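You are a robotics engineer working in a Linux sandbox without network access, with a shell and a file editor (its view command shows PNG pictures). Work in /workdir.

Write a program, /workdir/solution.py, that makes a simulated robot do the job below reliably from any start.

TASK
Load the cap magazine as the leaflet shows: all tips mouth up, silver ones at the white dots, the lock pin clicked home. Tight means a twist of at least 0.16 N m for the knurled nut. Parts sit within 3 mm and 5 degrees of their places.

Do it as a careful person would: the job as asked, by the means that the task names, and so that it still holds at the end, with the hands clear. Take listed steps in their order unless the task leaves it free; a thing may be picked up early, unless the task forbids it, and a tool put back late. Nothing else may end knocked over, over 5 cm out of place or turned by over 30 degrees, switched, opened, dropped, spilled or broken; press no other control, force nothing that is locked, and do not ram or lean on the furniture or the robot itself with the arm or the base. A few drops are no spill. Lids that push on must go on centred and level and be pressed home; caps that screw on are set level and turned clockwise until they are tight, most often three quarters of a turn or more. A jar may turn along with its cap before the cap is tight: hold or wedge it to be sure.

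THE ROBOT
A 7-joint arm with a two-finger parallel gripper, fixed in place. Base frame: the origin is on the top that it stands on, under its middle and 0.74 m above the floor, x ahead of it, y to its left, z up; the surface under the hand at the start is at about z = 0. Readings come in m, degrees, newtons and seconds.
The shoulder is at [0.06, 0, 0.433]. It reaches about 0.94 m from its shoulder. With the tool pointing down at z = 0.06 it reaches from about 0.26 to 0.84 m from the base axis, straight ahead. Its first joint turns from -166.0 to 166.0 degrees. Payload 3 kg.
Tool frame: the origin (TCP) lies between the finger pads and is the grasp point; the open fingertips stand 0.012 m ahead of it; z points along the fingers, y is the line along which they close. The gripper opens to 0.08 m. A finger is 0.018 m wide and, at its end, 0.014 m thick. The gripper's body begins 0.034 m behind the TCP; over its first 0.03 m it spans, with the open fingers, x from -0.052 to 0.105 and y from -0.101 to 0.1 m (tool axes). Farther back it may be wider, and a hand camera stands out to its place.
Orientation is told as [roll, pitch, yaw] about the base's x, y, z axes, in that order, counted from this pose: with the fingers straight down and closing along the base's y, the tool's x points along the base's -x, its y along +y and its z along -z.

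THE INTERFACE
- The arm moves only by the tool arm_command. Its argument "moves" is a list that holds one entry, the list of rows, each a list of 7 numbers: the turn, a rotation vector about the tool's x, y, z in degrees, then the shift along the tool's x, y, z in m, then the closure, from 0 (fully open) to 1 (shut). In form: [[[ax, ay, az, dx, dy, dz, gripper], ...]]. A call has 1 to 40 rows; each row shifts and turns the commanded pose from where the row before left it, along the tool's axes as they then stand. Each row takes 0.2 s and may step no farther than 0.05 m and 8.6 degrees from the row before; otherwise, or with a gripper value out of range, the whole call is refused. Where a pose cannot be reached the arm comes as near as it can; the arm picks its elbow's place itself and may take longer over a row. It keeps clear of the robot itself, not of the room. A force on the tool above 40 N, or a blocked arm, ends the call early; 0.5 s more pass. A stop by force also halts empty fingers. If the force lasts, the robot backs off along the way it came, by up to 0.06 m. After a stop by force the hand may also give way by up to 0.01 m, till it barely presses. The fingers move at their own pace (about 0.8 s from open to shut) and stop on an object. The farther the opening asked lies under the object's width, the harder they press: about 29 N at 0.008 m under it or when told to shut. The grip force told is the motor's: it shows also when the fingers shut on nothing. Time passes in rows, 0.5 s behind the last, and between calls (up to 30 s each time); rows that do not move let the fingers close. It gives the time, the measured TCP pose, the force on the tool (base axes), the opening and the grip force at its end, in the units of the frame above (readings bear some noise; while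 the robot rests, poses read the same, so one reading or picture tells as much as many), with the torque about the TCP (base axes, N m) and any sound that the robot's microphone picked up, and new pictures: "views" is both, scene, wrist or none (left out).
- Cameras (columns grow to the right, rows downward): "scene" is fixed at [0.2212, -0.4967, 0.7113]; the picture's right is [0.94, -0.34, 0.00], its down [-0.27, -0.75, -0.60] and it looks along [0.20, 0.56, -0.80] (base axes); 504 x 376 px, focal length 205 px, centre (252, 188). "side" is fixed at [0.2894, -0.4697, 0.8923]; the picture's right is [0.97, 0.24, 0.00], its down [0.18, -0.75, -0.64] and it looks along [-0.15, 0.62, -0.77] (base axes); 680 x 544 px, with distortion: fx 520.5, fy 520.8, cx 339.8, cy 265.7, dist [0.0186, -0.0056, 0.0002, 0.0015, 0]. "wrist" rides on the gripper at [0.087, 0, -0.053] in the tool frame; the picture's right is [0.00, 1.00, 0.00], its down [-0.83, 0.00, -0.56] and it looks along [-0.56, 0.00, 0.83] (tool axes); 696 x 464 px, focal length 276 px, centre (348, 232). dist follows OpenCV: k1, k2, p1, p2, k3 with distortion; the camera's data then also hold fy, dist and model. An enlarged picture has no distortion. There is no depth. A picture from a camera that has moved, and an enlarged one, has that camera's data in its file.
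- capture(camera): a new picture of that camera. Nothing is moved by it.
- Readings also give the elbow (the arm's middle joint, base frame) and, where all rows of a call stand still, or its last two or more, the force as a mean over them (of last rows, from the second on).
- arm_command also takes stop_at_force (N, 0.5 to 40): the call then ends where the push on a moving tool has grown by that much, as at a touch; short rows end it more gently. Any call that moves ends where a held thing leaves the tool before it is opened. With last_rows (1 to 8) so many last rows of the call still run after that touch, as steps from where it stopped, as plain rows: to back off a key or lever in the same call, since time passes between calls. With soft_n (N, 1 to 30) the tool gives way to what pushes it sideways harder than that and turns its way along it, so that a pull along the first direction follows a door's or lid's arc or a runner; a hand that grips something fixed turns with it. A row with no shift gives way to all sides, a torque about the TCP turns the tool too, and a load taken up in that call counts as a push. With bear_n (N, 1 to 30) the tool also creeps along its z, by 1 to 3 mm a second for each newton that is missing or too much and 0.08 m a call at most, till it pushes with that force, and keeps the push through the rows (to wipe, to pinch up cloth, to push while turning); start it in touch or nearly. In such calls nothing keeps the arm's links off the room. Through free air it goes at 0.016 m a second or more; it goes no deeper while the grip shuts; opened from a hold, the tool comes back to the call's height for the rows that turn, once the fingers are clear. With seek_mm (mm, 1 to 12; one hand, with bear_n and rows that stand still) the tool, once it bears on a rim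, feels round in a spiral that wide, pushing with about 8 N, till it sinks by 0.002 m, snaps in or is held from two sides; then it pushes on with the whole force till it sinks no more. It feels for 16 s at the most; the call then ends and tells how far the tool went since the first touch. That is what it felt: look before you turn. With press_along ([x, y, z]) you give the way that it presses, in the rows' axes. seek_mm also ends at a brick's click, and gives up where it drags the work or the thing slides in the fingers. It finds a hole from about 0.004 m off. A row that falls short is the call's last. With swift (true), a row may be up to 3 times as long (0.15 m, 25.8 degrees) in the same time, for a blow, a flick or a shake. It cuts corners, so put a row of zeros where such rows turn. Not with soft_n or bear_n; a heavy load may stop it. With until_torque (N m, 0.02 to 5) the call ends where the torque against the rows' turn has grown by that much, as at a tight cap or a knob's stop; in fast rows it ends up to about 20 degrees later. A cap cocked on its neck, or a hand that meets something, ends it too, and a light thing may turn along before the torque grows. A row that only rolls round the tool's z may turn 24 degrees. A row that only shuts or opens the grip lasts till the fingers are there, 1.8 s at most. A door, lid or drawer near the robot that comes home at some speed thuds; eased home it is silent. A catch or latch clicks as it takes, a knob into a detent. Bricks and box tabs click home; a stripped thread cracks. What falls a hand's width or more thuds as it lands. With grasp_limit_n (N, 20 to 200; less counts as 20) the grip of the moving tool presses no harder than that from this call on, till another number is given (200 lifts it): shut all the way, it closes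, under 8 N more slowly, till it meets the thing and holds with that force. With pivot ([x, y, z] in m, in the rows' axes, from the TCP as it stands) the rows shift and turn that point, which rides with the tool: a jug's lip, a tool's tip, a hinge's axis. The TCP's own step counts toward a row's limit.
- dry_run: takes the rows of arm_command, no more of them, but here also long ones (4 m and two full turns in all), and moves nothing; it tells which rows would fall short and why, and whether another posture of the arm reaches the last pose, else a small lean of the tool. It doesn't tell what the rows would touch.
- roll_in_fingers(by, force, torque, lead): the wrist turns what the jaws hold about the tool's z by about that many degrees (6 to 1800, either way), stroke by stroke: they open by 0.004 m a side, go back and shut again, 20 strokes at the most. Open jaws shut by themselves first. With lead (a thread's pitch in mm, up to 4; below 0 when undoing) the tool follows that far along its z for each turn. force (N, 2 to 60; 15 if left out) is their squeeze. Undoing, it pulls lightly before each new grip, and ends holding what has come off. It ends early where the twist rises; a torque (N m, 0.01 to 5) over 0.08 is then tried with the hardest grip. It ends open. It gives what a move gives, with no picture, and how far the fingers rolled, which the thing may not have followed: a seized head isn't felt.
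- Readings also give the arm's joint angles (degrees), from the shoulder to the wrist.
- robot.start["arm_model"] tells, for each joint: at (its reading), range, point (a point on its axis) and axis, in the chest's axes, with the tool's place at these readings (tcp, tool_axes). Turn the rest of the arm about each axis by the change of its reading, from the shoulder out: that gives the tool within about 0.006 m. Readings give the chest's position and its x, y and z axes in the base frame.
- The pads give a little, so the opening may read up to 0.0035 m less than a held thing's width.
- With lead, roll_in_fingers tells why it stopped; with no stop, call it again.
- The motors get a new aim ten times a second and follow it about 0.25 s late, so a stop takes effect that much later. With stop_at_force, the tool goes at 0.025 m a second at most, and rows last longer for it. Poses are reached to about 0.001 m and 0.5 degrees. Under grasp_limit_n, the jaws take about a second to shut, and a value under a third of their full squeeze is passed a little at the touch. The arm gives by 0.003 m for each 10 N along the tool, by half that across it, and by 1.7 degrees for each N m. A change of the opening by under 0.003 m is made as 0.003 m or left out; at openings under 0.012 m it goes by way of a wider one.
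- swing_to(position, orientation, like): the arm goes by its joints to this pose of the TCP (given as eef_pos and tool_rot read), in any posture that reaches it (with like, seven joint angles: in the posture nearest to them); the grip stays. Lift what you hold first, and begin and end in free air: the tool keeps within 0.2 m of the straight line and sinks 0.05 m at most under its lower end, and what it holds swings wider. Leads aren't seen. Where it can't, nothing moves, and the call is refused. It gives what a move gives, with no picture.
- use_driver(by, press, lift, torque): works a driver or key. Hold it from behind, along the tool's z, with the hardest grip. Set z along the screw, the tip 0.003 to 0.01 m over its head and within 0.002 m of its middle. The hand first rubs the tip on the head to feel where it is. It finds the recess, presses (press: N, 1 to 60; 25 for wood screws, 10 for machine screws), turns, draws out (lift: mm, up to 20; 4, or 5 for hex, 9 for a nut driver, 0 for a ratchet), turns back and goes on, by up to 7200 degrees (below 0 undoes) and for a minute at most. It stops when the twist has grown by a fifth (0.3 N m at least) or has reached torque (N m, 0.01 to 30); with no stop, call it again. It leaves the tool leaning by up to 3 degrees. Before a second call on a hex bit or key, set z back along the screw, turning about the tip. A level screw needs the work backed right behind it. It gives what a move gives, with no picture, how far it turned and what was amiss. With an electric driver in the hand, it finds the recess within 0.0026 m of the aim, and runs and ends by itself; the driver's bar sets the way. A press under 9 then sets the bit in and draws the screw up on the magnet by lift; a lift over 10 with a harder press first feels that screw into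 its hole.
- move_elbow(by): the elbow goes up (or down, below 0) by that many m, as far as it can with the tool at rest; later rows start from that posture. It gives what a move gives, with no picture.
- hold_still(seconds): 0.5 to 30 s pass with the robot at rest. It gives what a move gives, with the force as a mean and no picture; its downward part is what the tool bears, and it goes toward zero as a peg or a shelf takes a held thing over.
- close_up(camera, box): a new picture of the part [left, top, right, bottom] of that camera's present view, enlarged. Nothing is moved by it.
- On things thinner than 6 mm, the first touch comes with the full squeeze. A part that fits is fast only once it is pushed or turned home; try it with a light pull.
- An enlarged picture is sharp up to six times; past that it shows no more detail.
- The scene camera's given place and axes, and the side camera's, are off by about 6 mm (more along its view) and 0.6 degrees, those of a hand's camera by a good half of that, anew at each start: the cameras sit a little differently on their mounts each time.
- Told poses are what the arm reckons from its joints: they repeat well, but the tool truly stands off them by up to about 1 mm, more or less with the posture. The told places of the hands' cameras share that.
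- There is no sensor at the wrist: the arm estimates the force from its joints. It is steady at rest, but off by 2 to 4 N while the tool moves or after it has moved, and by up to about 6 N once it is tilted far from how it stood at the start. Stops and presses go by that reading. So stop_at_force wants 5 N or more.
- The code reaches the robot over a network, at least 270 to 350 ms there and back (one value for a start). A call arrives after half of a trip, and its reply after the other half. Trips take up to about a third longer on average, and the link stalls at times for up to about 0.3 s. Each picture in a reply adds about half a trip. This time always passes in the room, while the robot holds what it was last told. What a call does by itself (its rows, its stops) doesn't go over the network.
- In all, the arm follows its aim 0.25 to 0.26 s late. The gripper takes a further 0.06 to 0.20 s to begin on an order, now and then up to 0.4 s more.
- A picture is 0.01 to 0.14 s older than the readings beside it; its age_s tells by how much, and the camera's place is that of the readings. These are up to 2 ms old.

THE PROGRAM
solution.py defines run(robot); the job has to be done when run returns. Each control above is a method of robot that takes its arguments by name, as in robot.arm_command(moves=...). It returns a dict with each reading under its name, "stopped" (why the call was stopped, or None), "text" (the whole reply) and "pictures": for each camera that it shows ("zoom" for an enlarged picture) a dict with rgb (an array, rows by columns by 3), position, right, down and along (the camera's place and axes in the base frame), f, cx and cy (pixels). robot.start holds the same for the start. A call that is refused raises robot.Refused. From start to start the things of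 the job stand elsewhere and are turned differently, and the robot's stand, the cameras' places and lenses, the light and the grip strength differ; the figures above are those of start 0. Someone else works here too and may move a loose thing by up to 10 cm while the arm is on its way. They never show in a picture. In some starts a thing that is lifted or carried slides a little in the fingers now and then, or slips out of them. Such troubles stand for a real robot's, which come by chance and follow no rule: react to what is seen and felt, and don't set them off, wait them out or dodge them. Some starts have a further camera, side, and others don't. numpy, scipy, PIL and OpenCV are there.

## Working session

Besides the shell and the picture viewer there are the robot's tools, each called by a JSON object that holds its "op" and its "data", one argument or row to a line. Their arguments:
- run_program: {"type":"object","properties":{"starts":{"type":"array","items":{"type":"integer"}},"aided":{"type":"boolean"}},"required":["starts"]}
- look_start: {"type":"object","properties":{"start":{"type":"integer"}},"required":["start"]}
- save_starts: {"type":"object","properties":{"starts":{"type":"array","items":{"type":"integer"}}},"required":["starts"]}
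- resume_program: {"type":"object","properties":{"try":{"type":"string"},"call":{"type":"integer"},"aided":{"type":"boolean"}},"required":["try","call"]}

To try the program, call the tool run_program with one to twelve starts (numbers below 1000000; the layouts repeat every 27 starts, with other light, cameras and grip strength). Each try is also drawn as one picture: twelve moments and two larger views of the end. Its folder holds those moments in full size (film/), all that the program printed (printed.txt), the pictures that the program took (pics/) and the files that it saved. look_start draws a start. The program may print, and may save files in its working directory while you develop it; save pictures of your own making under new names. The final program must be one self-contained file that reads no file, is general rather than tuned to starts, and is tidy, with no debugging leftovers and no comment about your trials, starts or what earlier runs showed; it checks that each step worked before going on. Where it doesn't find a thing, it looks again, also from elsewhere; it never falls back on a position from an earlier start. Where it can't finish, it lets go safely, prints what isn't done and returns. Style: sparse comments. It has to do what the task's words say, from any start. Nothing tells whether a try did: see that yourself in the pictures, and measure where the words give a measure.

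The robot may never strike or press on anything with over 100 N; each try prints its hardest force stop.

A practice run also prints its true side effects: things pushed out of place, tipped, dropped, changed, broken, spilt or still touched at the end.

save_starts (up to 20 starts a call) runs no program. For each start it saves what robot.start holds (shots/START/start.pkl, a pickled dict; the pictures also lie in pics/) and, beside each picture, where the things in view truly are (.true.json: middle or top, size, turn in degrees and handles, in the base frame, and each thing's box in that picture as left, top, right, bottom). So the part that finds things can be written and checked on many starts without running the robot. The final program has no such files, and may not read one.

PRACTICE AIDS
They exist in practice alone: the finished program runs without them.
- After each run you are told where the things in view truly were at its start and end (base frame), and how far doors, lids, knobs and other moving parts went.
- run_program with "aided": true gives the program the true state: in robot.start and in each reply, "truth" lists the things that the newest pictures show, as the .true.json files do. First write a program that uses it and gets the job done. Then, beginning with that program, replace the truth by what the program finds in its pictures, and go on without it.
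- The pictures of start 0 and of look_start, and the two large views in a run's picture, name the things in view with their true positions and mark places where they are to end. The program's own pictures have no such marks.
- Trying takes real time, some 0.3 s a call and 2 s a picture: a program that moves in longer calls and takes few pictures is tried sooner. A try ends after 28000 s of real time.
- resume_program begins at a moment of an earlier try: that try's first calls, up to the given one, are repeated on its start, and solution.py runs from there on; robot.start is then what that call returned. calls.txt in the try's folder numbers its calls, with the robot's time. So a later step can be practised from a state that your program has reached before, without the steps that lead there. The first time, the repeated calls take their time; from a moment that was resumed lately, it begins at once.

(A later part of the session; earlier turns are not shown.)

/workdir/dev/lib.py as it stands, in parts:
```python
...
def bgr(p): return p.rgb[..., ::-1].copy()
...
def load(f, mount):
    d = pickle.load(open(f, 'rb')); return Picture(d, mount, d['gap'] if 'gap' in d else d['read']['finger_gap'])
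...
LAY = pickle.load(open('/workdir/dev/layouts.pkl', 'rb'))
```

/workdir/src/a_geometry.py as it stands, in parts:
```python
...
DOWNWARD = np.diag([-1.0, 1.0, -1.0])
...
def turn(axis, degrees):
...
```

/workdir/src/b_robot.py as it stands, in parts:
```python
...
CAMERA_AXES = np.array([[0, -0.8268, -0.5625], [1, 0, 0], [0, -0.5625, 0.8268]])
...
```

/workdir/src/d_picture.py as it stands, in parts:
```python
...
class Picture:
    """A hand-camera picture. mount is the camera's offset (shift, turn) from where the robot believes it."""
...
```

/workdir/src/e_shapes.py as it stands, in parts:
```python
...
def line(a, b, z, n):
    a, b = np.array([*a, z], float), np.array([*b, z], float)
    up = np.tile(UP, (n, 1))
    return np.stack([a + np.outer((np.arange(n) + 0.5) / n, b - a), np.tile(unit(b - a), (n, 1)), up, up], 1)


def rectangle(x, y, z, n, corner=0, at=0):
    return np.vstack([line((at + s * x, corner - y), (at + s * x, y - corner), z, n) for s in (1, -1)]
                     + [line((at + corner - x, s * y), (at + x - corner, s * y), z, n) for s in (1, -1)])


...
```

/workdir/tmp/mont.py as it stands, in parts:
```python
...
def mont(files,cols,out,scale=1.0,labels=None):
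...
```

View /workdir/start0/pics/000_side.png

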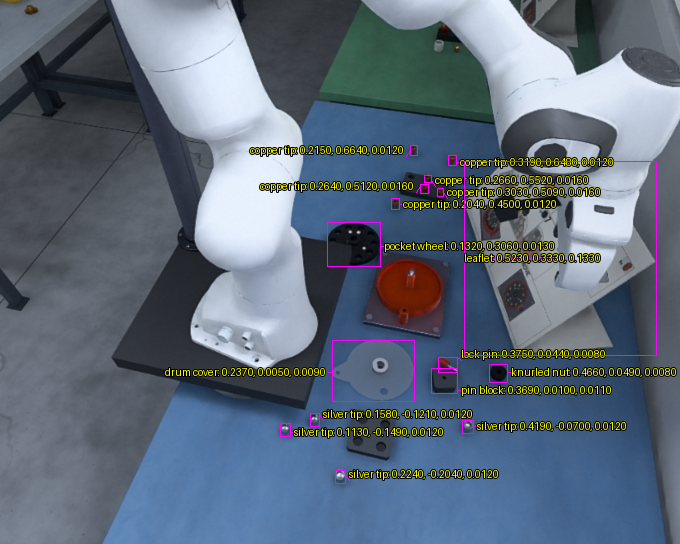

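```bash
cd /workdir && cat dev/common.py | head -60; cat x.sh; cat tmp/mont.py; cat dev/e9.py; ls runs runs/011_start29 runs/020_start1; python3 -c "
exec(open('dev/lib.py').read())
for t in LAY[1]: print(t)
"
```

```text
import pickle
DRUM, DRUMYAW = [0.4771, 0.1589], -135.2
np.set_printoptions(precision=4, suppress=True, linewidth=160)
class X(Arm):
    swings = False; n = 0; stops = ''
    def take(a, reply):
        Arm.take(a, reply); a.n += 1
        st = ''.join(l for l in a.text.split('\n') if l.startswith('stops so far'))
        if st != a.stops: a.stops = st; print('!!!', a.n, st, a.stopped)
        return reply
    def say(a, n):
        extra = [l for l in a.text.split('\n') if l.split(':')[0] not in ('time_s','eef_pos','tool_rot','wrist_force','mean force','wrist_torque','finger_gap','grasp_force','joint angles','elbow','chest position','chest axes','stops so far',"joints allow a turn about the tool's z of")]
        print(n, (a.p * 1000).round(1), 'aim', ((a.aim - a.p) * 1000).round(1), 'F', a.force.round(1), 'gap', round(a.gap * 1000, 1), ' | '.join(extra).replace("the commanded pose now lies on the row's line, as far along as the tool got", '').replace('the force on the tool changed by as much as was asked','FORCE'), a.text.split('\n')[0])
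    def goto(a, p, R, z=0.16):
        a.move(at_height(a.aim, z), step=0.03)
        q, c = best_posture(at_height(p, z), R, STAND + [Solid([UP], [0 * UP])], a.q); (a.swing(q) if a.swings else a.move(at_height(p, z), R, 0.04)); a.move(p, R, 0.02)
    def shot(a, n):
        r = a.robot.capture(camera='wrist'); cv2.imwrite(n + '.png', r['pictures']['wrist']['rgb'][..., ::-1])
        d = dict(r['pictures']['wrist']); d['gap'] = a.gap; d['truth'] = r.get('truth'); pickle.dump(d, open(n + '.pkl', 'wb')); return r.get('truth')
    def settle(a, p, tol=0.00025):
        for i in range(4):
            a.rest(); e = p - a.p
            if length(e[:2]) < tol: break
            a.move(a.aim + e)
        print('settled', i, (e * 1000).round(1))
    def near(a, n, name, p):
        t = [t for t in a.shot(n) if name in t['name']]
        if t: t = min(t, key=lambda t: apart(np.array(t['centre']), p)); print('  T', t['name'], t['centre'], t['yaw'], t['tilt'], t['foot_top_z'])
#!/bin/bash
cd /workdir; cat src/[a-d]_* dev/common.py dev/$1.py > solution.py
import cv2,sys,numpy as np
def mont(files,cols,out,scale=1.0,labels=None):
    ims=[cv2.imread(f) if isinstance(f,str) else f for f in files]
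    ims=[cv2.resize(i,None,fx=scale,fy=scale,interpolation=cv2.INTER_AREA if scale<1 else cv2.INTER_CUBIC) for i in ims]
    h=max(i.shape[0] for i in ims); w=max(i.shape[1] for i in ims)
    rows=(len(ims)+cols-1)//cols
    M=np.zeros((rows*h,cols*w,3),np.uint8)
    for k,i in enumerate(ims):
        M[k//cols*h:k//cols*h+i.shape[0],k%cols*w:k%cols*w+i.shape[1]]=i
        if labels: cv2.putText(M,str(labels[k]),(k%cols*w+3,k//cols*h+16),0,0.5,(0,255,255),1)
    cv2.imwrite(out,M)
if __name__=='__main__':
    mont(sys.argv[4:],int(sys.argv[2]),sys.argv[1],float(sys.argv[3]),[f.split('/')[-1][:-4] for f in sys.argv[4:]])
CAL = np.array([0.00145417, 0.00157658, -0.00083192, -0.00868961, -0.00538045, 0.00227909])
def run(robot):
    a = X(robot); a.closure = 1 - a.gap / 0.08
    C = np.array([*DRUM, 0]); U = DRUMYAW; post = C + 0.08 * heading(U)
    P = np.array([0.373, -0.102, 0.008])
    a.goto(at_height(P, 0.09), attitude(0), 0.14); a.rest()
    pic = Picture(robot.capture(camera='wrist')['pictures']['wrist'], CAL, a.gap)
    g = np.arange(-.03, .03, .0005); G = P + np.stack([*np.meshgrid(g, g), np.zeros((len(g), len(g)))], -1)
    c = pic.sample(pic.rgb.astype(np.float32), pic.project(G)); red = c[..., 0] > 1.6 * c[..., 1]
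    head = G[red].mean(0); d = unit(P - head); print('head', head, bearing(d))
    dy = min((-104 + 90 * k for k in range(4)), key=lambda y: abs(wrap(y - bearing(d)))); d = heading(dy); head = P - 0.010 * d
    a.set_gap(0.035); a.move(at_height(head, 0.05), attitude(wrap(dy + 180))); a.move(at_height(head, 0.0138), step=.005); a.set_gap(0); a.say('flat grip'); a.shot('pinflat')
    head = np.array([0.40, 0.33, 0.008]); dy = 140; d = heading(dy)
    a.goto(at_height(head, 0.03), attitude(wrap(dy + 180)), 0.14); a.move(at_height(head, 0.0138), step=.004); a.set_gap(0.035); a.move(at_height(head, .05)); a.near('pinput', 'lock pin', head); print(head + .01 * d)
    th = 46; R = attitude(wrap(dy + 180), th); print('yaw', wrap(dy + 180), R[:, 2], d)
    T = at_height(head - 0.002 * d, 0.0128) - R @ PAD
    a.set_gap(0.035)
    q, cst = best_posture(T + 0.08 * UP, R, STAND, a.q); print(q, cst); a.move(at_height(a.aim, .14)); a.swing(q)
    a.move(T + 0.015 * UP); a.settle(T + 0.015 * UP); a.move(T, step=.003, stop_at_force=8); a.say('at pin'); a.shot('pin0'); a.set_gap(0); a.say('grip'); a.shot('pin1')
    a.move(T + 0.1 * UP); a.near('pin2', 'lock pin', a.p)
    hold_axis, hold_head = R.T @ d, R.T @ (head - T)
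    R2 = attitude(wrap(U + 180 - 70 + 180), th - 90) if 0 else attitude(-0, th - 90); print(R2 @ hold_axis)
    T2 = at_height(post, 0.055 + 0.0095 + 0.024) - R2 @ hold_head
    a.move(at_height(a.aim, .2)); a.move(at_height(a.aim, .2), attitude(0)); a.move(at_height(T2, .2), attitude(-0), .03); a.move(at_height(T2, .2), R2); a.say('over')
    a.move(T2); a.settle(T2); a.near('pin3', 'lock pin', a.p); print(post)
    a.move(a.aim - 0.026 * UP, step=0.002, stop_at_force=7); a.say('pin down'); a.near('pin4', 'lock pin', a.p)
    a.set_gap(0.03); a.say('open'); a.move(a.aim + 0.06 * UP); a.near('pin5', 'lock pin', a.p)
    a.move(at_height(post, 0.14), attitude(wrap(U + 180))); a.set_gap(0); a.move(at_height(post, 0.11)); a.settle(at_height(post, 0.11))
    a.move(at_height(a.aim, 0.08), step=0.002, stop_at_force=6); a.say('touch'); a.near('pin6', 'lock pin', a.p)
    for f in (10, 20, 30):
        a.move(at_height(a.aim, 0.075), step=0.001, stop_at_force=f); a.say(f'press {f}'); a.near('pin7', 'lock pin', a.p)
    a.move(at_height(a.aim, 0.14)); a.near('pin8', 'lock pin', a.p)
    a.set_gap(0.045); a.move(at_height(C, 0.14), attitude(20)); a.move(at_height(C, 0.088)); a.set_gap(0); a.rest(); t0 = np.array(robot.hold_still(seconds=0.5)['wrist_torque']); print(t0)
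    for k in range(10):
        a.move(a.aim, attitude(20 + 0.7 * (k + 1))); print(k, np.array(robot.hold_still(seconds=0.5)['wrist_torque']) - t0, round(bearing(-a.R[:, 0]), 1), end='; ')
    a.near('nutx', 'nut', C)
runs:
003_start1
004_start1
005_start1
006_start1
007_start1
008_start1
009_start1
010_start1
011_start29
011_start33
011_start39
011_start40
011_start42
011_start43
011_start47
011_start50
011_start52
012_start1
013_start1
014_start1
015_start1
016_start1
017_start1
018_start1
019_start1
020_start1
021_start1
022_start1

runs/011_start29:
calls.txt
film
film.png
pics
printed.txt
solution.py
survey.pkl

runs/020_start1:
calls.txt
film
film.png
nutx.pkl
nutx.png
pics
pin0.pkl
pin0.png
pin1.pkl
pin1.png
pin2.pkl
pin2.png
pin3.pkl
pin3.png
pin4.pkl
pin4.png
pin5.pkl
pin5.png
pin6.pkl
pin6.png
pin7.pkl
pin7.png
pin8.pkl
pin8.png
pinflat.pkl
pinflat.png
pinput.pkl
pinput.png
printed.txt
solution.py
{'name': 'pocket wheel', 'centre': [0.405, 0.374, 0.013], 'size': [0.121, 0.121, 0.025], 'yaw': 170.0, 'tilt': 0, 'foot_top_z': [0.0, 0.025]}
{'name': 'copper tip', 'centre': [0.559, 0.486, 0.012], 'size': [0.016, 0.016, 0.023], 'yaw': -95.0, 'tilt': 0, 'foot_top_z': [0.0, 0.023]}
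{'name': 'copper tip', 'centre': [0.485, 0.487, 0.012], 'size': [0.016, 0.016, 0.023], 'yaw': 52.0, 'tilt': 0, 'foot_top_z': [0.0, 0.023]}
{'name': 'copper tip', 'centre': [0.573, 0.352, 0.012], 'size': [0.016, 0.016, 0.023], 'yaw': -121.0, 'tilt': 0, 'foot_top_z': [0.0, 0.023]}
{'name': 'copper tip', 'centre': [0.744, 0.39, 0.016], 'size': [0.016, 0.016, 0.023], 'yaw': -171.0, 'tilt': 0, 'foot_top_z': [0.004, 0.027]}
{'name': 'copper tip', 'centre': [0.583, 0.416, 0.012], 'size': [0.016, 0.016, 0.023], 'yaw': -8.0, 'tilt': 0, 'foot_top_z': [0.0, 0.023]}
{'name': 'copper tip', 'centre': [0.75, 0.351, 0.016], 'size': [0.016, 0.016, 0.023], 'yaw': -171.0, 'tilt': 0, 'foot_top_z': [0.004, 0.027]}
{'name': 'silver tip', 'centre': [0.16, -0.073, 0.012], 'size': [0.016, 0.016, 0.023], 'yaw': 50.0, 'tilt': 0, 'foot_top_z': [0.0, 0.023]}
{'name': 'silver tip', 'centre': [0.208, -0.028, 0.016], 'size': [0.016, 0.016, 0.023], 'yaw': -124.0, 'tilt': 0, 'foot_top_z': [0.004, 0.027]}
{'name': 'silver tip', 'centre': [0.246, -0.25, 0.012], 'size': [0.016, 0.016, 0.023], 'yaw': -111.0, 'tilt': 0, 'foot_top_z': [0.0, 0.023]}
{'name': 'silver tip', 'centre': [0.242, -0.05, 0.016], 'size': [0.016, 0.016, 0.023], 'yaw': -124.0, 'tilt': 0, 'foot_top_z': [0.004, 0.027]}
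{'name': 'drum cover', 'centre': [0.298, 0.071, 0.009], 'size': [0.154, 0.127, 0.018], 'yaw': 150.0, 'tilt': 0, 'foot_top_z': [0.0, 0.018]}
{'name': 'knurled nut', 'centre': [0.665, 0.25, 0.008], 'size': [0.031, 0.029, 0.016], 'yaw': -55.0, 'tilt': 0, 'foot_top_z': [0.0, 0.016]}
{'name': 'lock pin', 'centre': [0.373, -0.102, 0.008], 'size': [0.016, 0.016, 0.039], 'yaw': -104.0, 'tilt': 90, 'foot_top_z': [0.0, 0.016]}
{'name': 'pin block', 'centre': [0.417, -0.021, 0.011], 'size': [0.04, 0.04, 0.021], 'yaw': -135.0, 'tilt': 0, 'foot_top_z': [0.0, 0.021]}
{'name': 'leaflet', 'centre': [0.671, -0.069, 0.133], 'size': [0.42, 0.193, 0.265], 'yaw': -124.0, 'tilt': 0, 'foot_top_z': [0.0, 0.265]}
```

```bash
cd /workdir && cat dev/e5.py; python3 -c "
exec(open('dev/lib.py').read())
ims=[]
for s in (29,33,39,40,42,43):
    d=pickle.load(open(f'runs/011_start{s}/survey.pkl','rb'))
    if s==29: print(d.keys(), [(p.get('name'), list(p.keys())) for p in d['pics']][:2], len(d['pics']))
    ims.append(d['pics'][0]['rgb'][...,::-1].copy())
mont(ims,2,'tmp/a.png',1.0)
"
```

```text
import pickle
np.set_printoptions(precision=4, suppress=True, linewidth=160)
def run(robot):
    a = Arm(robot); S = STAND + [Solid([UP], [0.3 * UP])]
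    out = []
    def shot(name, box=None):
        r = robot.capture(camera='wrist') if box is None else robot.close_up(camera='wrist', box=box)
        d = dict(list(r['pictures'].values())[0]); d['truth'] = r['truth']; d['gap'] = a.gap; d['name'] = name; out.append(d)
        return Picture(d, np.zeros(6), a.gap)
    def station(eye, yaw, tilt):
        R = attitude(yaw, tilt); q, c = best_posture(eye - R @ CAMERA_AT, R, S, a.q)
        a.swing(q); a.rest()
    a.closure = 1
    a.move(at_height(a.p, 0.42), step=0.04)
    station(np.array([0.35, 0.1, 0.6]), 20, 15)
    pic = shot('over')
    g = np.arange(-0.1, 0.8, .003); X, Y = np.meshgrid(g, g - 0.2); P = np.stack([X, Y, 0 * X + .032], -1)
    rgb = pic.rgb.astype(np.float32); warm = ((rgb[..., 0] - rgb[..., 2]) / (rgb[..., 0] + rgb[..., 2] + 20) > 0.2).astype(np.float32)
    m = pic.sample(warm, pic.project(P)); k = np.zeros((47, 47), np.float32); cv2.circle(k, (23, 23), 23, 1, -1)
    sc = cv2.filter2D(m, -1, k / k.sum()); c = P.reshape(-1, 3)[sc.argmax()]
    ang = np.arange(0, 360, 3.); pp = c + heading(ang)[:, None] * np.array([.076, .08, .085])[None, :, None]; pp[..., 2] = .05
    pp2 = pp.copy(); pp2[..., 2] = .02
    s = (pic.sample(warm, pic.project(pp)) * pic.sample(warm, pic.project(pp2))).mean(1); s = s + np.roll(s, 1) + np.roll(s, -1); yaw = wrap(ang[s.argmax()])
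    print('drum', c, sc.max(), yaw, list(robot.start['pictures']), pic.f, pic.rgb.shape)
    u, v = heading(yaw), heading(yaw + 90)
    for k, du in enumerate((0.3, 0, -0.33)):
        e = c + du * u - 0.07 * v - SHOULDER; e[2] = 0; e = SHOULDER + unit(e) * np.clip(length(e), 0.33, 0.55); e[2] = 0.48
        station(e, yaw + 90, 20)
        shot(f'full{k}')
        for j, box in enumerate(([0, 0, 378, 252], [318, 0, 696, 252], [0, 212, 378, 464], [318, 212, 696, 464])): shot(f'tile{k}{j}', box)
    pickle.dump(dict(pics=out, drum=c, yaw=yaw), open('survey.pkl', 'wb'))
dict_keys(['pics', 'drum', 'yaw']) [('over', ['position', 'right', 'down', 'along', 'f', 'cx', 'cy', 'age_s', 'rgb', 'truth', 'gap', 'name']), ('full0', ['position', 'right', 'down', 'along', 'f', 'cx', 'cy', 'age_s', 'rgb', 'truth', 'gap', 'name'])] 16
```

View /workdir/tmp/a.png

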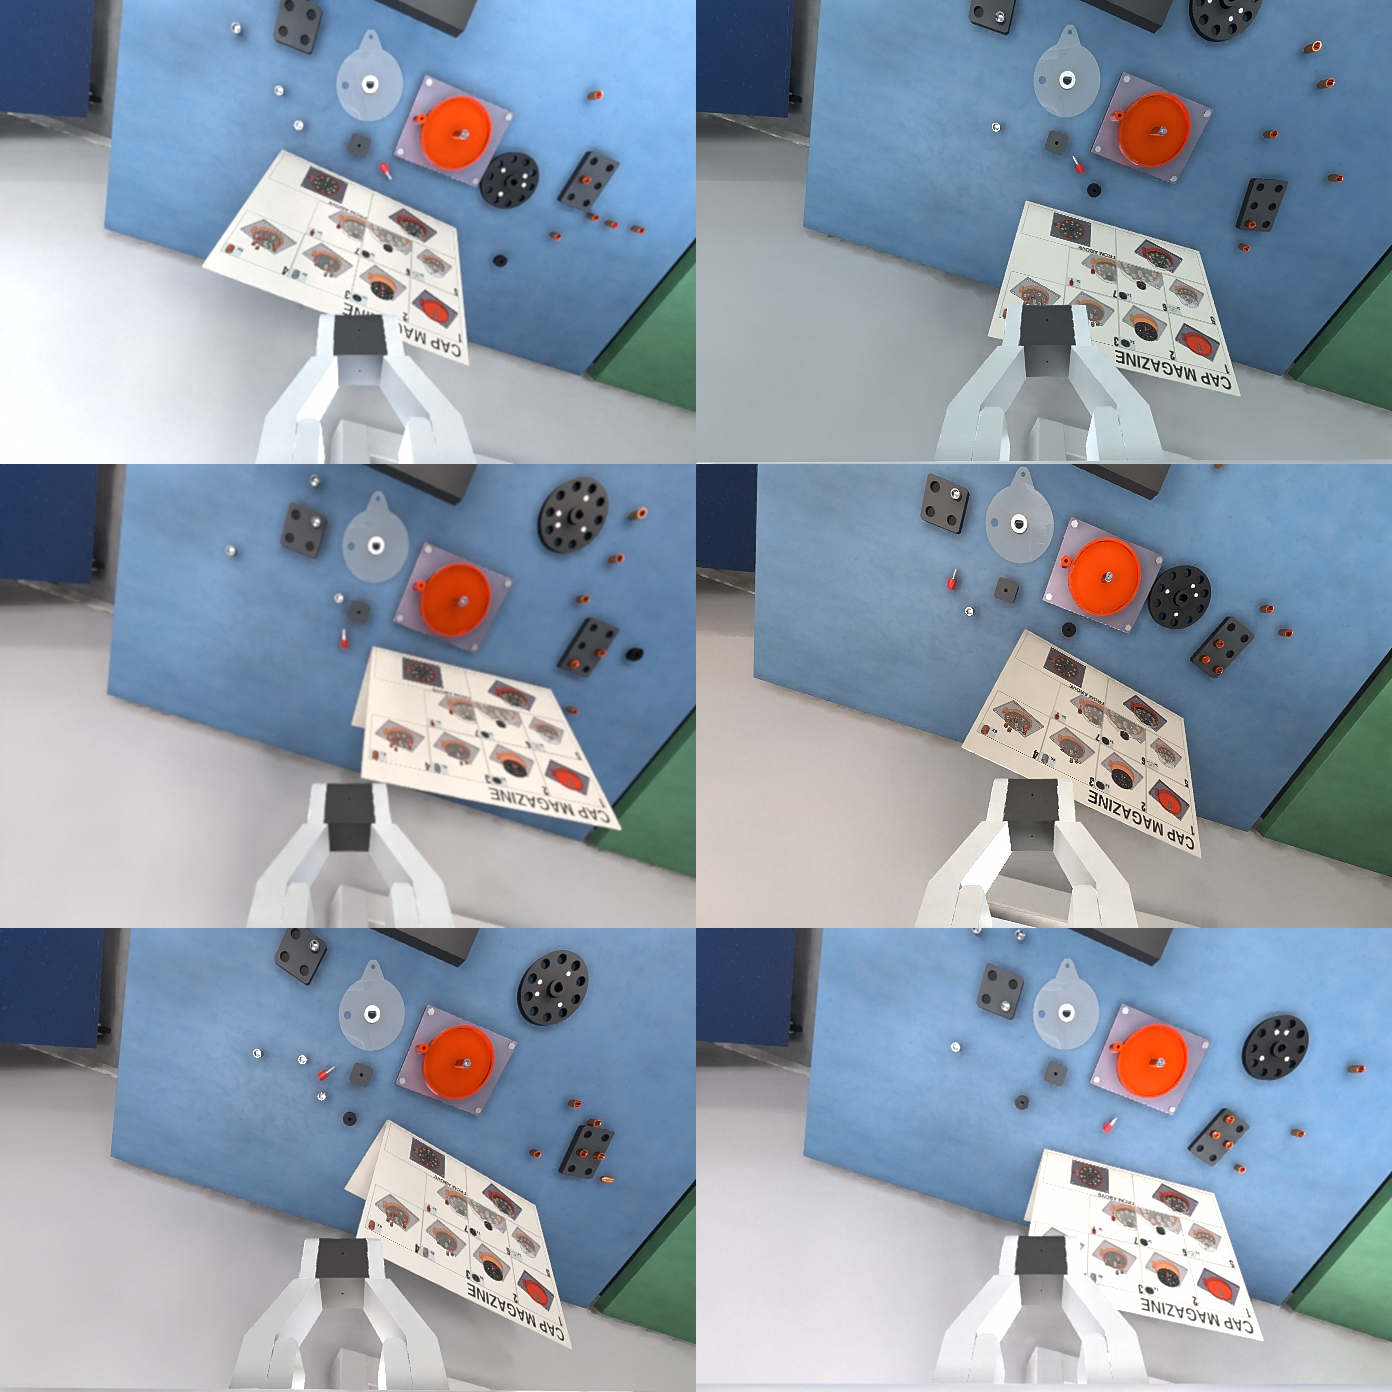

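```bash
cd /workdir && cat > tmp/plotlay.py <<'E'
exec(open('dev/lib.py').read())
ims=[]
for k in range(27):
    im=np.full((250,215,3),255,np.uint8); S=170
    f=lambda p:(int((p[0]+0.25)*S),int((0.85-p[1])*S))
    cv2.rectangle(im,f((-0.203,-0.131)),f((0.147,0.219)),(150,150,150),-1); cv2.circle(im,f((0.06,0)),3,(0,0,0),-1)
    for t in LAY[k]:
        n=t['name']; c=np.array(t['centre'])
        if 'leaflet' in n:
            P=c+np.array([[-.21,-.0965,0],[.21,-.0965,0],[.21,.0965,0],[-.21,.0965,0]])@turn(2,t['yaw']).T
            cv2.polylines(im,[np.array([f(p) for p in P])],True,(0,150,0),1); cv2.line(im,f(P[0]),f(P[1]),(0,150,0),2)
        else:
            col={'copper tip':(0,120,255),'silver tip':(120,120,120),'pocket wheel':(0,0,0),'drum cover':(255,150,100),'lock pin':(0,0,255),'knurled nut':(200,0,200)}.get(n,(0,200,200))
            cv2.circle(im,f(c),max(int(min(t['size'][:2])/2*S),2),col,-1)
    cv2.rectangle(im,(0,0),(214,249),(0,0,0),1); ims.append(im)
mont(ims,7,'tmp/a.png',1.0,list(range(27)))
E
python3 tmp/plotlay.py; python3 - <<'E'
import pickle,numpy as np
for k in range(27):
    d=pickle.load(open(f'/workdir/shots/{k}/start.pkl','rb'))
    print(k,np.round(d['eef_pos'],2),np.round(d['tool_rot'],0),list(d['pictures']),np.round(d['chest position'],3), np.round(d['pictures']['scene']['position'],2), round(d['pictures']['wrist']['f'],1))
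E
```

```text
0 [0.48 0.07 0.33] [-0.  0. -0.] ['scene', 'wrist', 'side'] [-0.    -0.     0.433] [ 0.22 -0.5   0.71] 275.9
1 [0.48 0.1  0.3 ] [0. 0. 0.] ['scene', 'wrist', 'side'] [-0.    -0.     0.433] [0.4  0.5  0.55] 275.9
2 [0.47 0.26 0.33] [0. 0. 0.] ['scene', 'wrist', 'side'] [-0.    -0.     0.433] [ 0.22 -0.5   0.71] 275.9
3 [0.36 0.35 0.3 ] [0. 0. 0.] ['scene', 'wrist', 'side'] [-0.    -0.     0.433] [0.05 0.65 0.55] 275.9
4 [0.21 0.46 0.28] [0. 0. 0.] ['scene', 'wrist', 'side'] [-0.     0.     0.433] [0.4  0.65 0.55] 275.9
5 [0.08 0.41 0.3 ] [0. 0. 0.] ['scene', 'wrist', 'side'] [-0.    -0.     0.433] [0.4  0.65 0.55] 275.9
6 [-0.01  0.43  0.37] [0. 0. 0.] ['scene', 'wrist', 'side'] [-0.     0.     0.433] [0.4  0.65 0.55] 275.9
7 [ 0.48 -0.1   0.31] [0. 0. 0.] ['scene', 'wrist', 'side'] [ 0.    -0.     0.433] [0.05 0.65 0.55] 275.9
8 [0.33 0.35 0.35] [0. 0. 0.] ['scene', 'wrist', 'side'] [-0.     0.     0.433] [ 0.4  -0.65  0.55] 275.9
9 [0.28 0.28 0.35] [0. 0. 0.] ['scene', 'wrist', 'side'] [-0.     0.     0.433] [ 0.4  -0.5   0.55] 275.9
10 [0.48 0.06 0.33] [0. 0. 0.] ['scene', 'wrist', 'side'] [0.    0.    0.433] [ 0.05 -0.5   0.71] 275.9
11 [ 0.48 -0.07  0.35] [0. 0. 0.] ['scene', 'wrist', 'side'] [ 0.    -0.     0.433] [0.05 0.65 0.55] 275.9
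12 [0.18 0.45 0.29] [0. 0. 0.] ['scene', 'wrist', 'side'] [0.    0.    0.433] [ 0.4  -0.65  0.71] 275.9
13 [0.34 0.32 0.36] [-0.  0.  0.] ['scene', 'wrist', 'side'] [0.    0.    0.433] [ 0.4  -0.5   0.71] 275.9
14 [ 0.49 -0.01  0.33] [0. 0. 0.] ['scene', 'wrist', 'side'] [-0.    -0.     0.433] [0.22 0.5  0.55] 275.9
15 [0.28 0.48 0.29] [0. 0. 0.] ['scene', 'wrist', 'side'] [ 0.    -0.     0.433] [ 0.4  -0.5   0.71] 275.9
16 [0.51 0.12 0.3 ] [0. 0. 0.] ['scene', 'wrist', 'side'] [0.    0.    0.433] [0.4  0.65 0.71] 275.9
17 [0.25 0.39 0.29] [0. 0. 0.] ['scene', 'wrist', 'side'] [ 0.    -0.     0.433] [0.4  0.5  0.55] 275.9
18 [0.04 0.55 0.38] [0. 0. 0.] ['scene', 'wrist', 'side'] [ 0.    -0.     0.433] [0.22 0.5  0.71] 275.9
19 [0.34 0.35 0.27] [0. 0. 0.] ['scene', 'wrist', 'side'] [ 0.    -0.     0.433] [ 0.05 -0.65  0.71] 275.9
20 [0.27 0.35 0.31] [0. 0. 0.] ['scene', 'wrist', 'side'] [-0.    -0.     0.433] [ 0.4  -0.5   0.71] 275.9
21 [0.48 0.07 0.31] [0. 0. 0.] ['scene', 'wrist', 'side'] [-0.    -0.     0.433] [0.22 0.65 0.71] 275.9
22 [0.45 0.27 0.37] [ 0.  0. -0.] ['scene', 'wrist', 'side'] [-0.     0.     0.433] [0.22 0.5  0.55] 275.9
23 [0.45 0.3  0.37] [0. 0. 0.] ['scene', 'wrist', 'side'] [-0.    -0.     0.433] [ 0.22 -0.49  0.71] 275.9
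24 [0.3  0.38 0.28] [-0.  0. -0.] ['scene', 'wrist', 'side'] [-0.    -0.     0.433] [0.05 0.5  0.55] 275.9
25 [ 0.4  -0.36  0.27] [0. 0. 0.] ['scene', 'wrist', 'side'] [ 0.    -0.     0.433] [ 0.05 -0.5   0.55] 275.9
26 [0.21 0.38 0.29] [0. 0. 0.] ['scene', 'wrist', 'side'] [-0.    -0.     0.433] [0.4  0.5  0.55] 275.9
```

View /workdir/tmp/a.png

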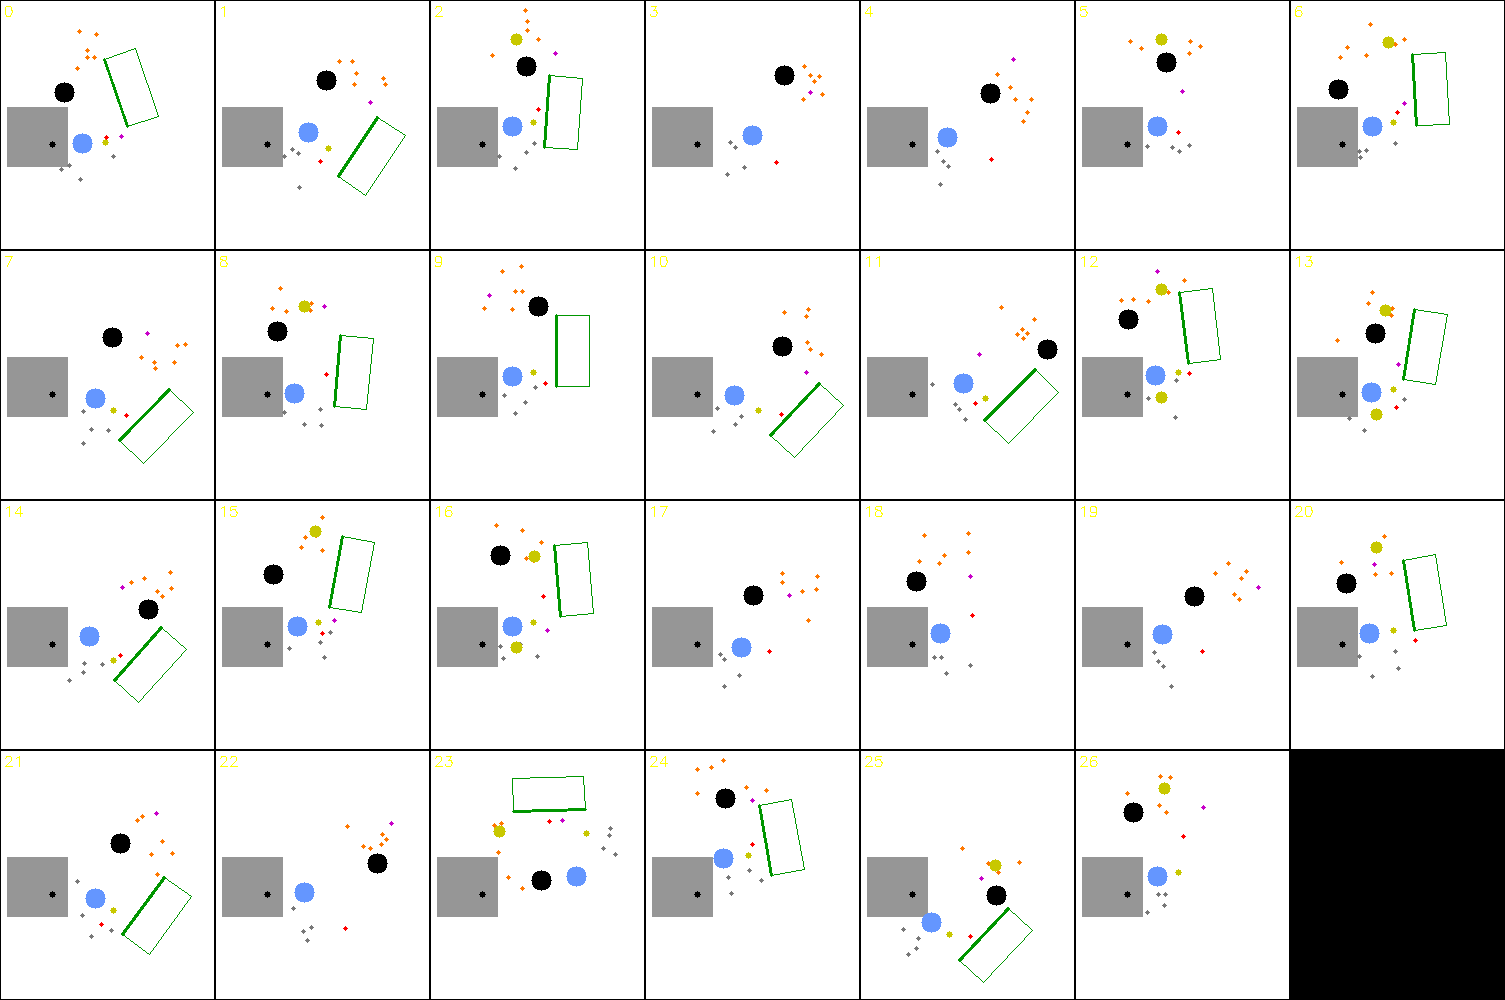

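```bash
cd /workdir && cat > tmp/t1.py <<'E'
exec(open('dev/lib.py').read())
for k in (0,5,11,23):
    d=pickle.load(open(f'shots/{k}/start.pkl','rb')); w=d['pictures']['wrist']
    R=Rotation.from_euler('xyz', d['tool_rot'], degrees=True).as_matrix() @ DOWNWARD
    print((np.array(w['position'])-d['eef_pos'])@R, (R.T@np.stack([w['right'],w['down'],w['along']],1)).ravel())
ims=[]
for s,j in ((29,1),(33,6),(39,11),(40,6),(47,11),(50,1),(52,6),(43,11)):
    d=pickle.load(open(f'runs/011_start{s}/survey.pkl','rb'))
    p=Picture(d['pics'][j],np.zeros(6),d['pics'][j]['gap'])
    c=p.colours
    ims+= [bgr(p), cv2.applyColorMap(np.clip((c[...,1]+0.2)/0.8*255,0,255).astype(np.uint8),cv2.COLORMAP_JET)]
print(d['pics'][2]['rgb'].shape,d['pics'][2]['f'])
mont(ims,4,'tmp/a.png',0.62)
E
python3 tmp/t1.py
```

```text
[ 0.0859  0.0001 -0.0534] [ 0.0006 -0.8262 -0.5633  1.      0.0006  0.0003  0.0001 -0.5633  0.8262]
[ 0.087  -0.0005 -0.0536] [ 0.0002 -0.8272 -0.5619  1.      0.0006 -0.0005  0.0007 -0.5619  0.8272]
[ 0.0862  0.0002 -0.0536] [ 0.001  -0.8279 -0.5608  1.     -0.0003  0.0022 -0.002  -0.5608  0.8279]
[ 0.0895  0.0004 -0.0515] [ 0.0007 -0.8255 -0.5644  1.      0.0006  0.0004  0.     -0.5644  0.8255]
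(464, 696, 3) 508.0
```

View /workdir/tmp/a.png

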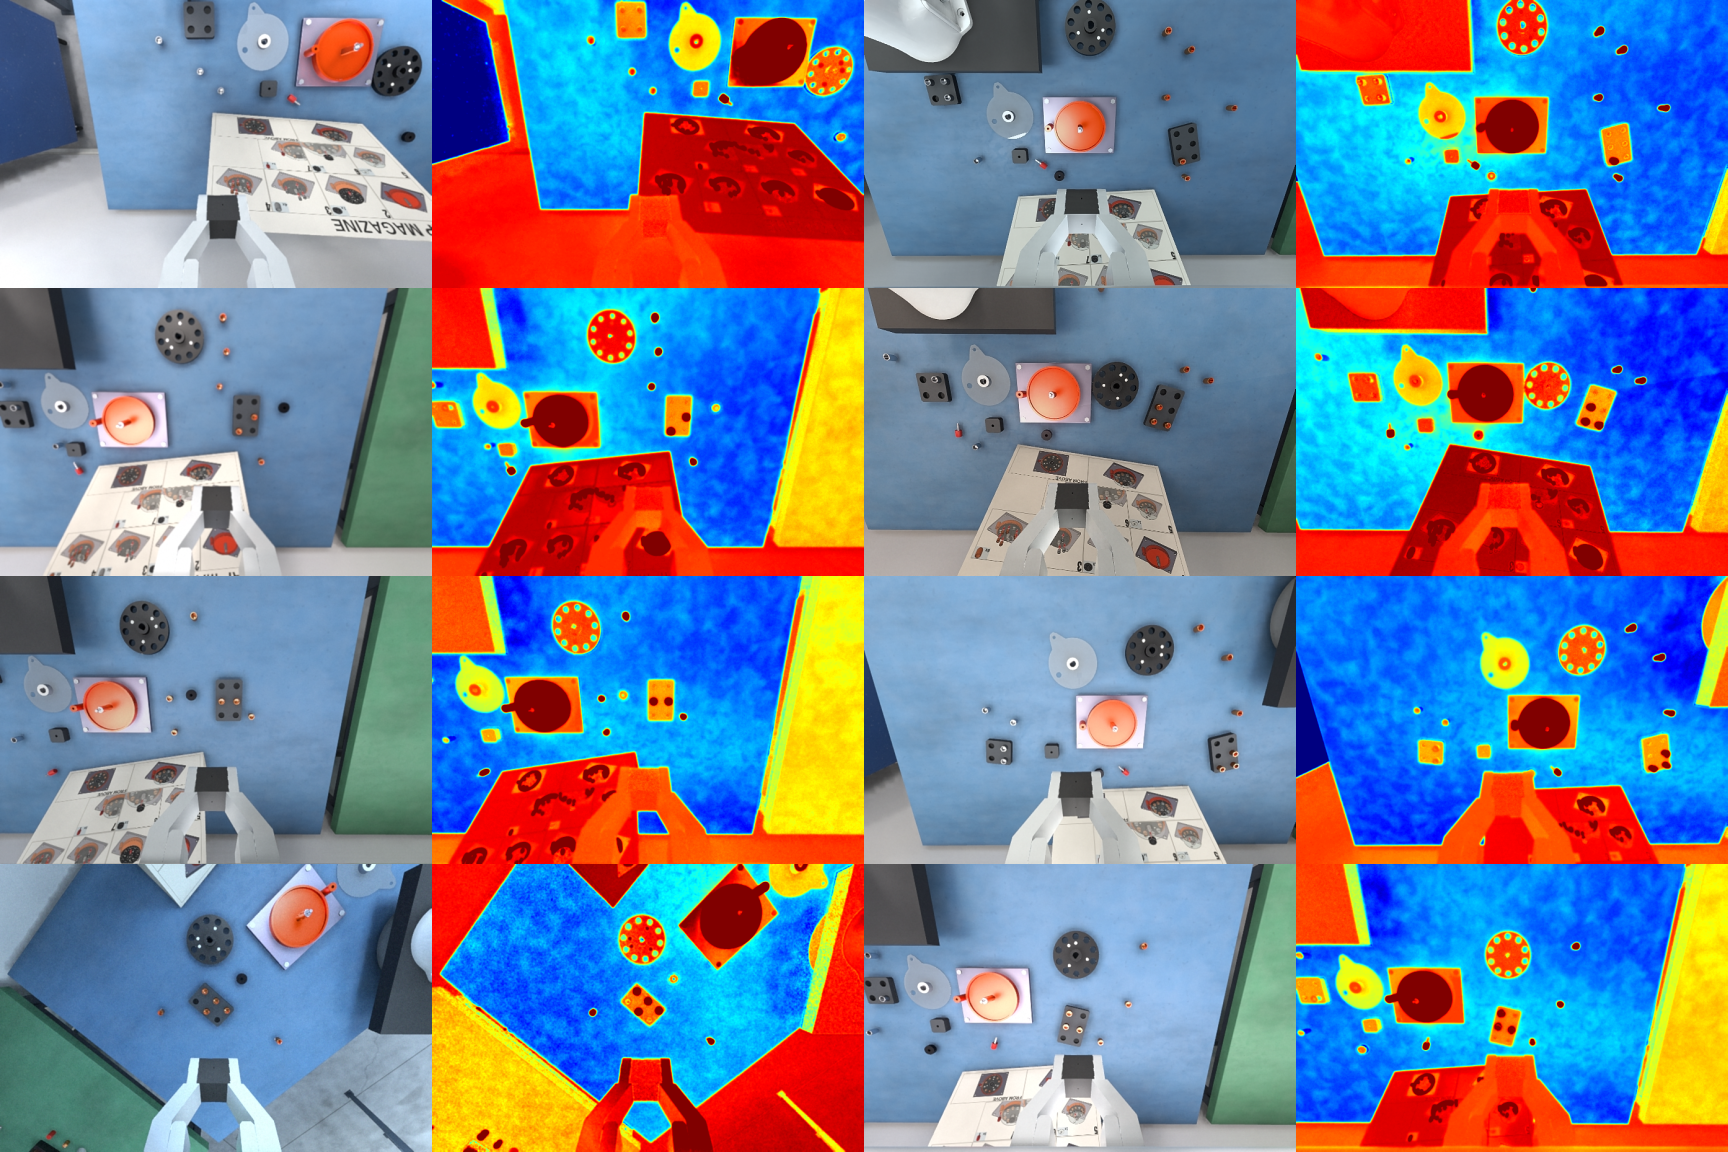

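```bash
cd /workdir && cat > tmp/t1.py <<'E'
exec(open('dev/lib.py').read())
for k in range(27):
    d=pickle.load(open(f'shots/{k}/start.pkl','rb')); w=d['pictures']['wrist']
    R=Rotation.from_euler('xyz', d['tool_rot'], degrees=True).as_matrix() @ DOWNWARD
    A=R.T@np.stack([w['right'],w['down'],w['along']],1)
    print(k,((np.array(w['position'])-d['eef_pos'])@R*1000).round(1), np.degrees(Rotation.from_matrix(CAMERA_AXES.T@A).as_rotvec()).round(2), d['tool_rot'], w['age_s'], w['cx'],w['cy'])
print(d.keys()); print(d['text'][:1500])
E
python3 tmp/t1.py; cat runs/020_start1/calls.txt | head -8
```

```text
0 [ 85.9   0.1 -53.4] [-0.06  0.02 -0.03] [-0.1, 0.1, -0.1] 0.04 348.0 232.0
1 [ 86.9   0.3 -53.3] [ 0.   -0.06  0.05] [0.0, 0.0, 0.1] 0.031 348.0 232.0
2 [ 86.8   0.2 -53.4] [-0.01 -0.03 -0.08] [0.0, 0.0, 0.0] 0.041 348.0 232.0
3 [ 86.6   0.4 -53.2] [-0.02 -0.02  0.04] [0.0, 0.0, 0.0] 0.038 348.0 232.0
4 [ 86.5  -0.4 -53.2] [-0.1   0.03 -0.02] [0.0, 0.0, 0.1] 0.048 348.0 232.0
5 [ 87.   -0.5 -53.6] [ 0.04 -0.03 -0.03] [0.0, 0.0, 0.0] 0.092 348.0 232.0
6 [ 86.8  -0.4 -53.1] [ 0.05 -0.04 -0.11] [0.0, 0.0, 0.0] 0.019 348.0 232.0
7 [ 86.2  -0.1 -53.5] [ 0.06 -0.05 -0.06] [0.0, 0.0, 0.0] 0.034 348.0 232.0
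8 [ 87.1   0.3 -53.3] [-0.03 -0.02  0.05] [0.0, 0.0, 0.0] 0.028 348.0 232.0
9 [ 86.4   0.4 -53.4] [-0.04  0.09  0.08] [0.0, 0.0, 0.0] 0.063 348.0 232.0
10 [ 86.3   0.6 -53.5] [-0.    0.04  0.04] [0.0, 0.0, 0.0] 0.019 348.0 232.0
11 [ 86.2   0.2 -53.6] [0.12 0.13 0.02] [0.0, 0.0, 0.0] 0.032 348.0 232.0
12 [ 83.7   0.1 -49.6] [0.01 0.13 0.06] [0.0, 0.0, 0.0] 0.028 348.0 232.0
13 [ 86.4  -0.4 -53.3] [-0.1   0.09  0.08] [-0.1, 0.0, 0.1] 0.028 348.0 232.0
14 [ 87.1  -0.2 -53.5] [-0.02 -0.03  0.02] [0.0, 0.0, 0.1] 0.079 348.0 232.0
15 [ 86.8  -0.2 -53.2] [-0.03  0.11 -0.06] [0.1, 0.0, 0.0] 0.108 348.0 232.0
16 [ 86.8   0.  -53.3] [-0.04 -0.01  0.02] [0.0, 0.0, 0.0] 0.109 348.0 232.0
17 [ 87.    0.4 -53.3] [ 0.01 -0.03  0.04] [0.0, 0.0, 0.1] 0.022 348.0 232.0
18 [ 86.6   0.1 -53.5] [-0.04 -0.07  0.09] [0.0, 0.0, 0.0] 0.041 348.0 232.0
19 [ 86.4  -0.5 -53.2] [-0.   -0.06 -0.04] [0.1, 0.0, 0.0] 0.035 348.0 232.0
20 [ 86.5   0.5 -53.2] [-0.05  0.1   0.  ] [0.0, 0.0, 0.0] 0.032 348.0 232.0
21 [ 87.2  -0.2 -53.3] [0.04 0.03 0.02] [0.0, 0.1, 0.0] 0.045 348.0 232.0
22 [ 87.1   0.1 -53.5] [-0.1   0.02 -0.02] [0.0, 0.1, -0.2] 0.101 348.0 232.0
23 [ 89.5   0.4 -51.5] [-0.13  0.02 -0.03] [0.0, 0.0, 0.0] 0.026 348.0 232.0
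24 [ 86.8  -0.2 -53.4] [ 0.03  0.05 -0.12] [-0.2, 0.3, -0.2] 0.054 348.0 232.0
25 [ 87.    0.6 -53.3] [ 0.01 -0.01 -0.02] [0.0, 0.0, 0.1] 0.038 348.0 232.0
26 [ 86.5   0.4 -53.3] [ 0.01  0.03 -0.01] [0.0, 0.0, 0.0] 0.014 348.0 232.0
dict_keys(['stopped', 'text', 'time_s', 'eef_pos', 'tool_rot', 'wrist_force', 'wrist_torque', 'finger_gap', 'grasp_force', 'joint angles', 'elbow', 'chest position', 'chest axes', 'pictures', 'arm_model'])
time_s: 0.0
eef_pos: [0.2056, 0.3827, 0.2871]
tool_rot: [0.0, 0.0, 0.0]
wrist_force: [0.0, 0.0, 0.0]
wrist_torque: [0.0, 0.0, 0.0]
finger_gap: 0.0799
grasp_force: 0.0
joint angles: [68.2, -9.2, 1.0, 153.6, 0.3, 35.6, 69.0]
elbow: [0.07, 0.0289, 0.7579]
chest position: [-0.0002, -0.0001, 0.433]
chest axes: [[1.0, 0.0, 0.0], [0.0, 1.0, 0.0], [0.0, 0.0, 1.0]]
1 1.3 s arm_command
2 3.2 s arm_command
3 6.0 s swing_to
4 8.2 s arm_command
5 10.9 s arm_command
6 12.9 s arm_command
7 14.7 s arm_command
8 17.6 s swing_to
```

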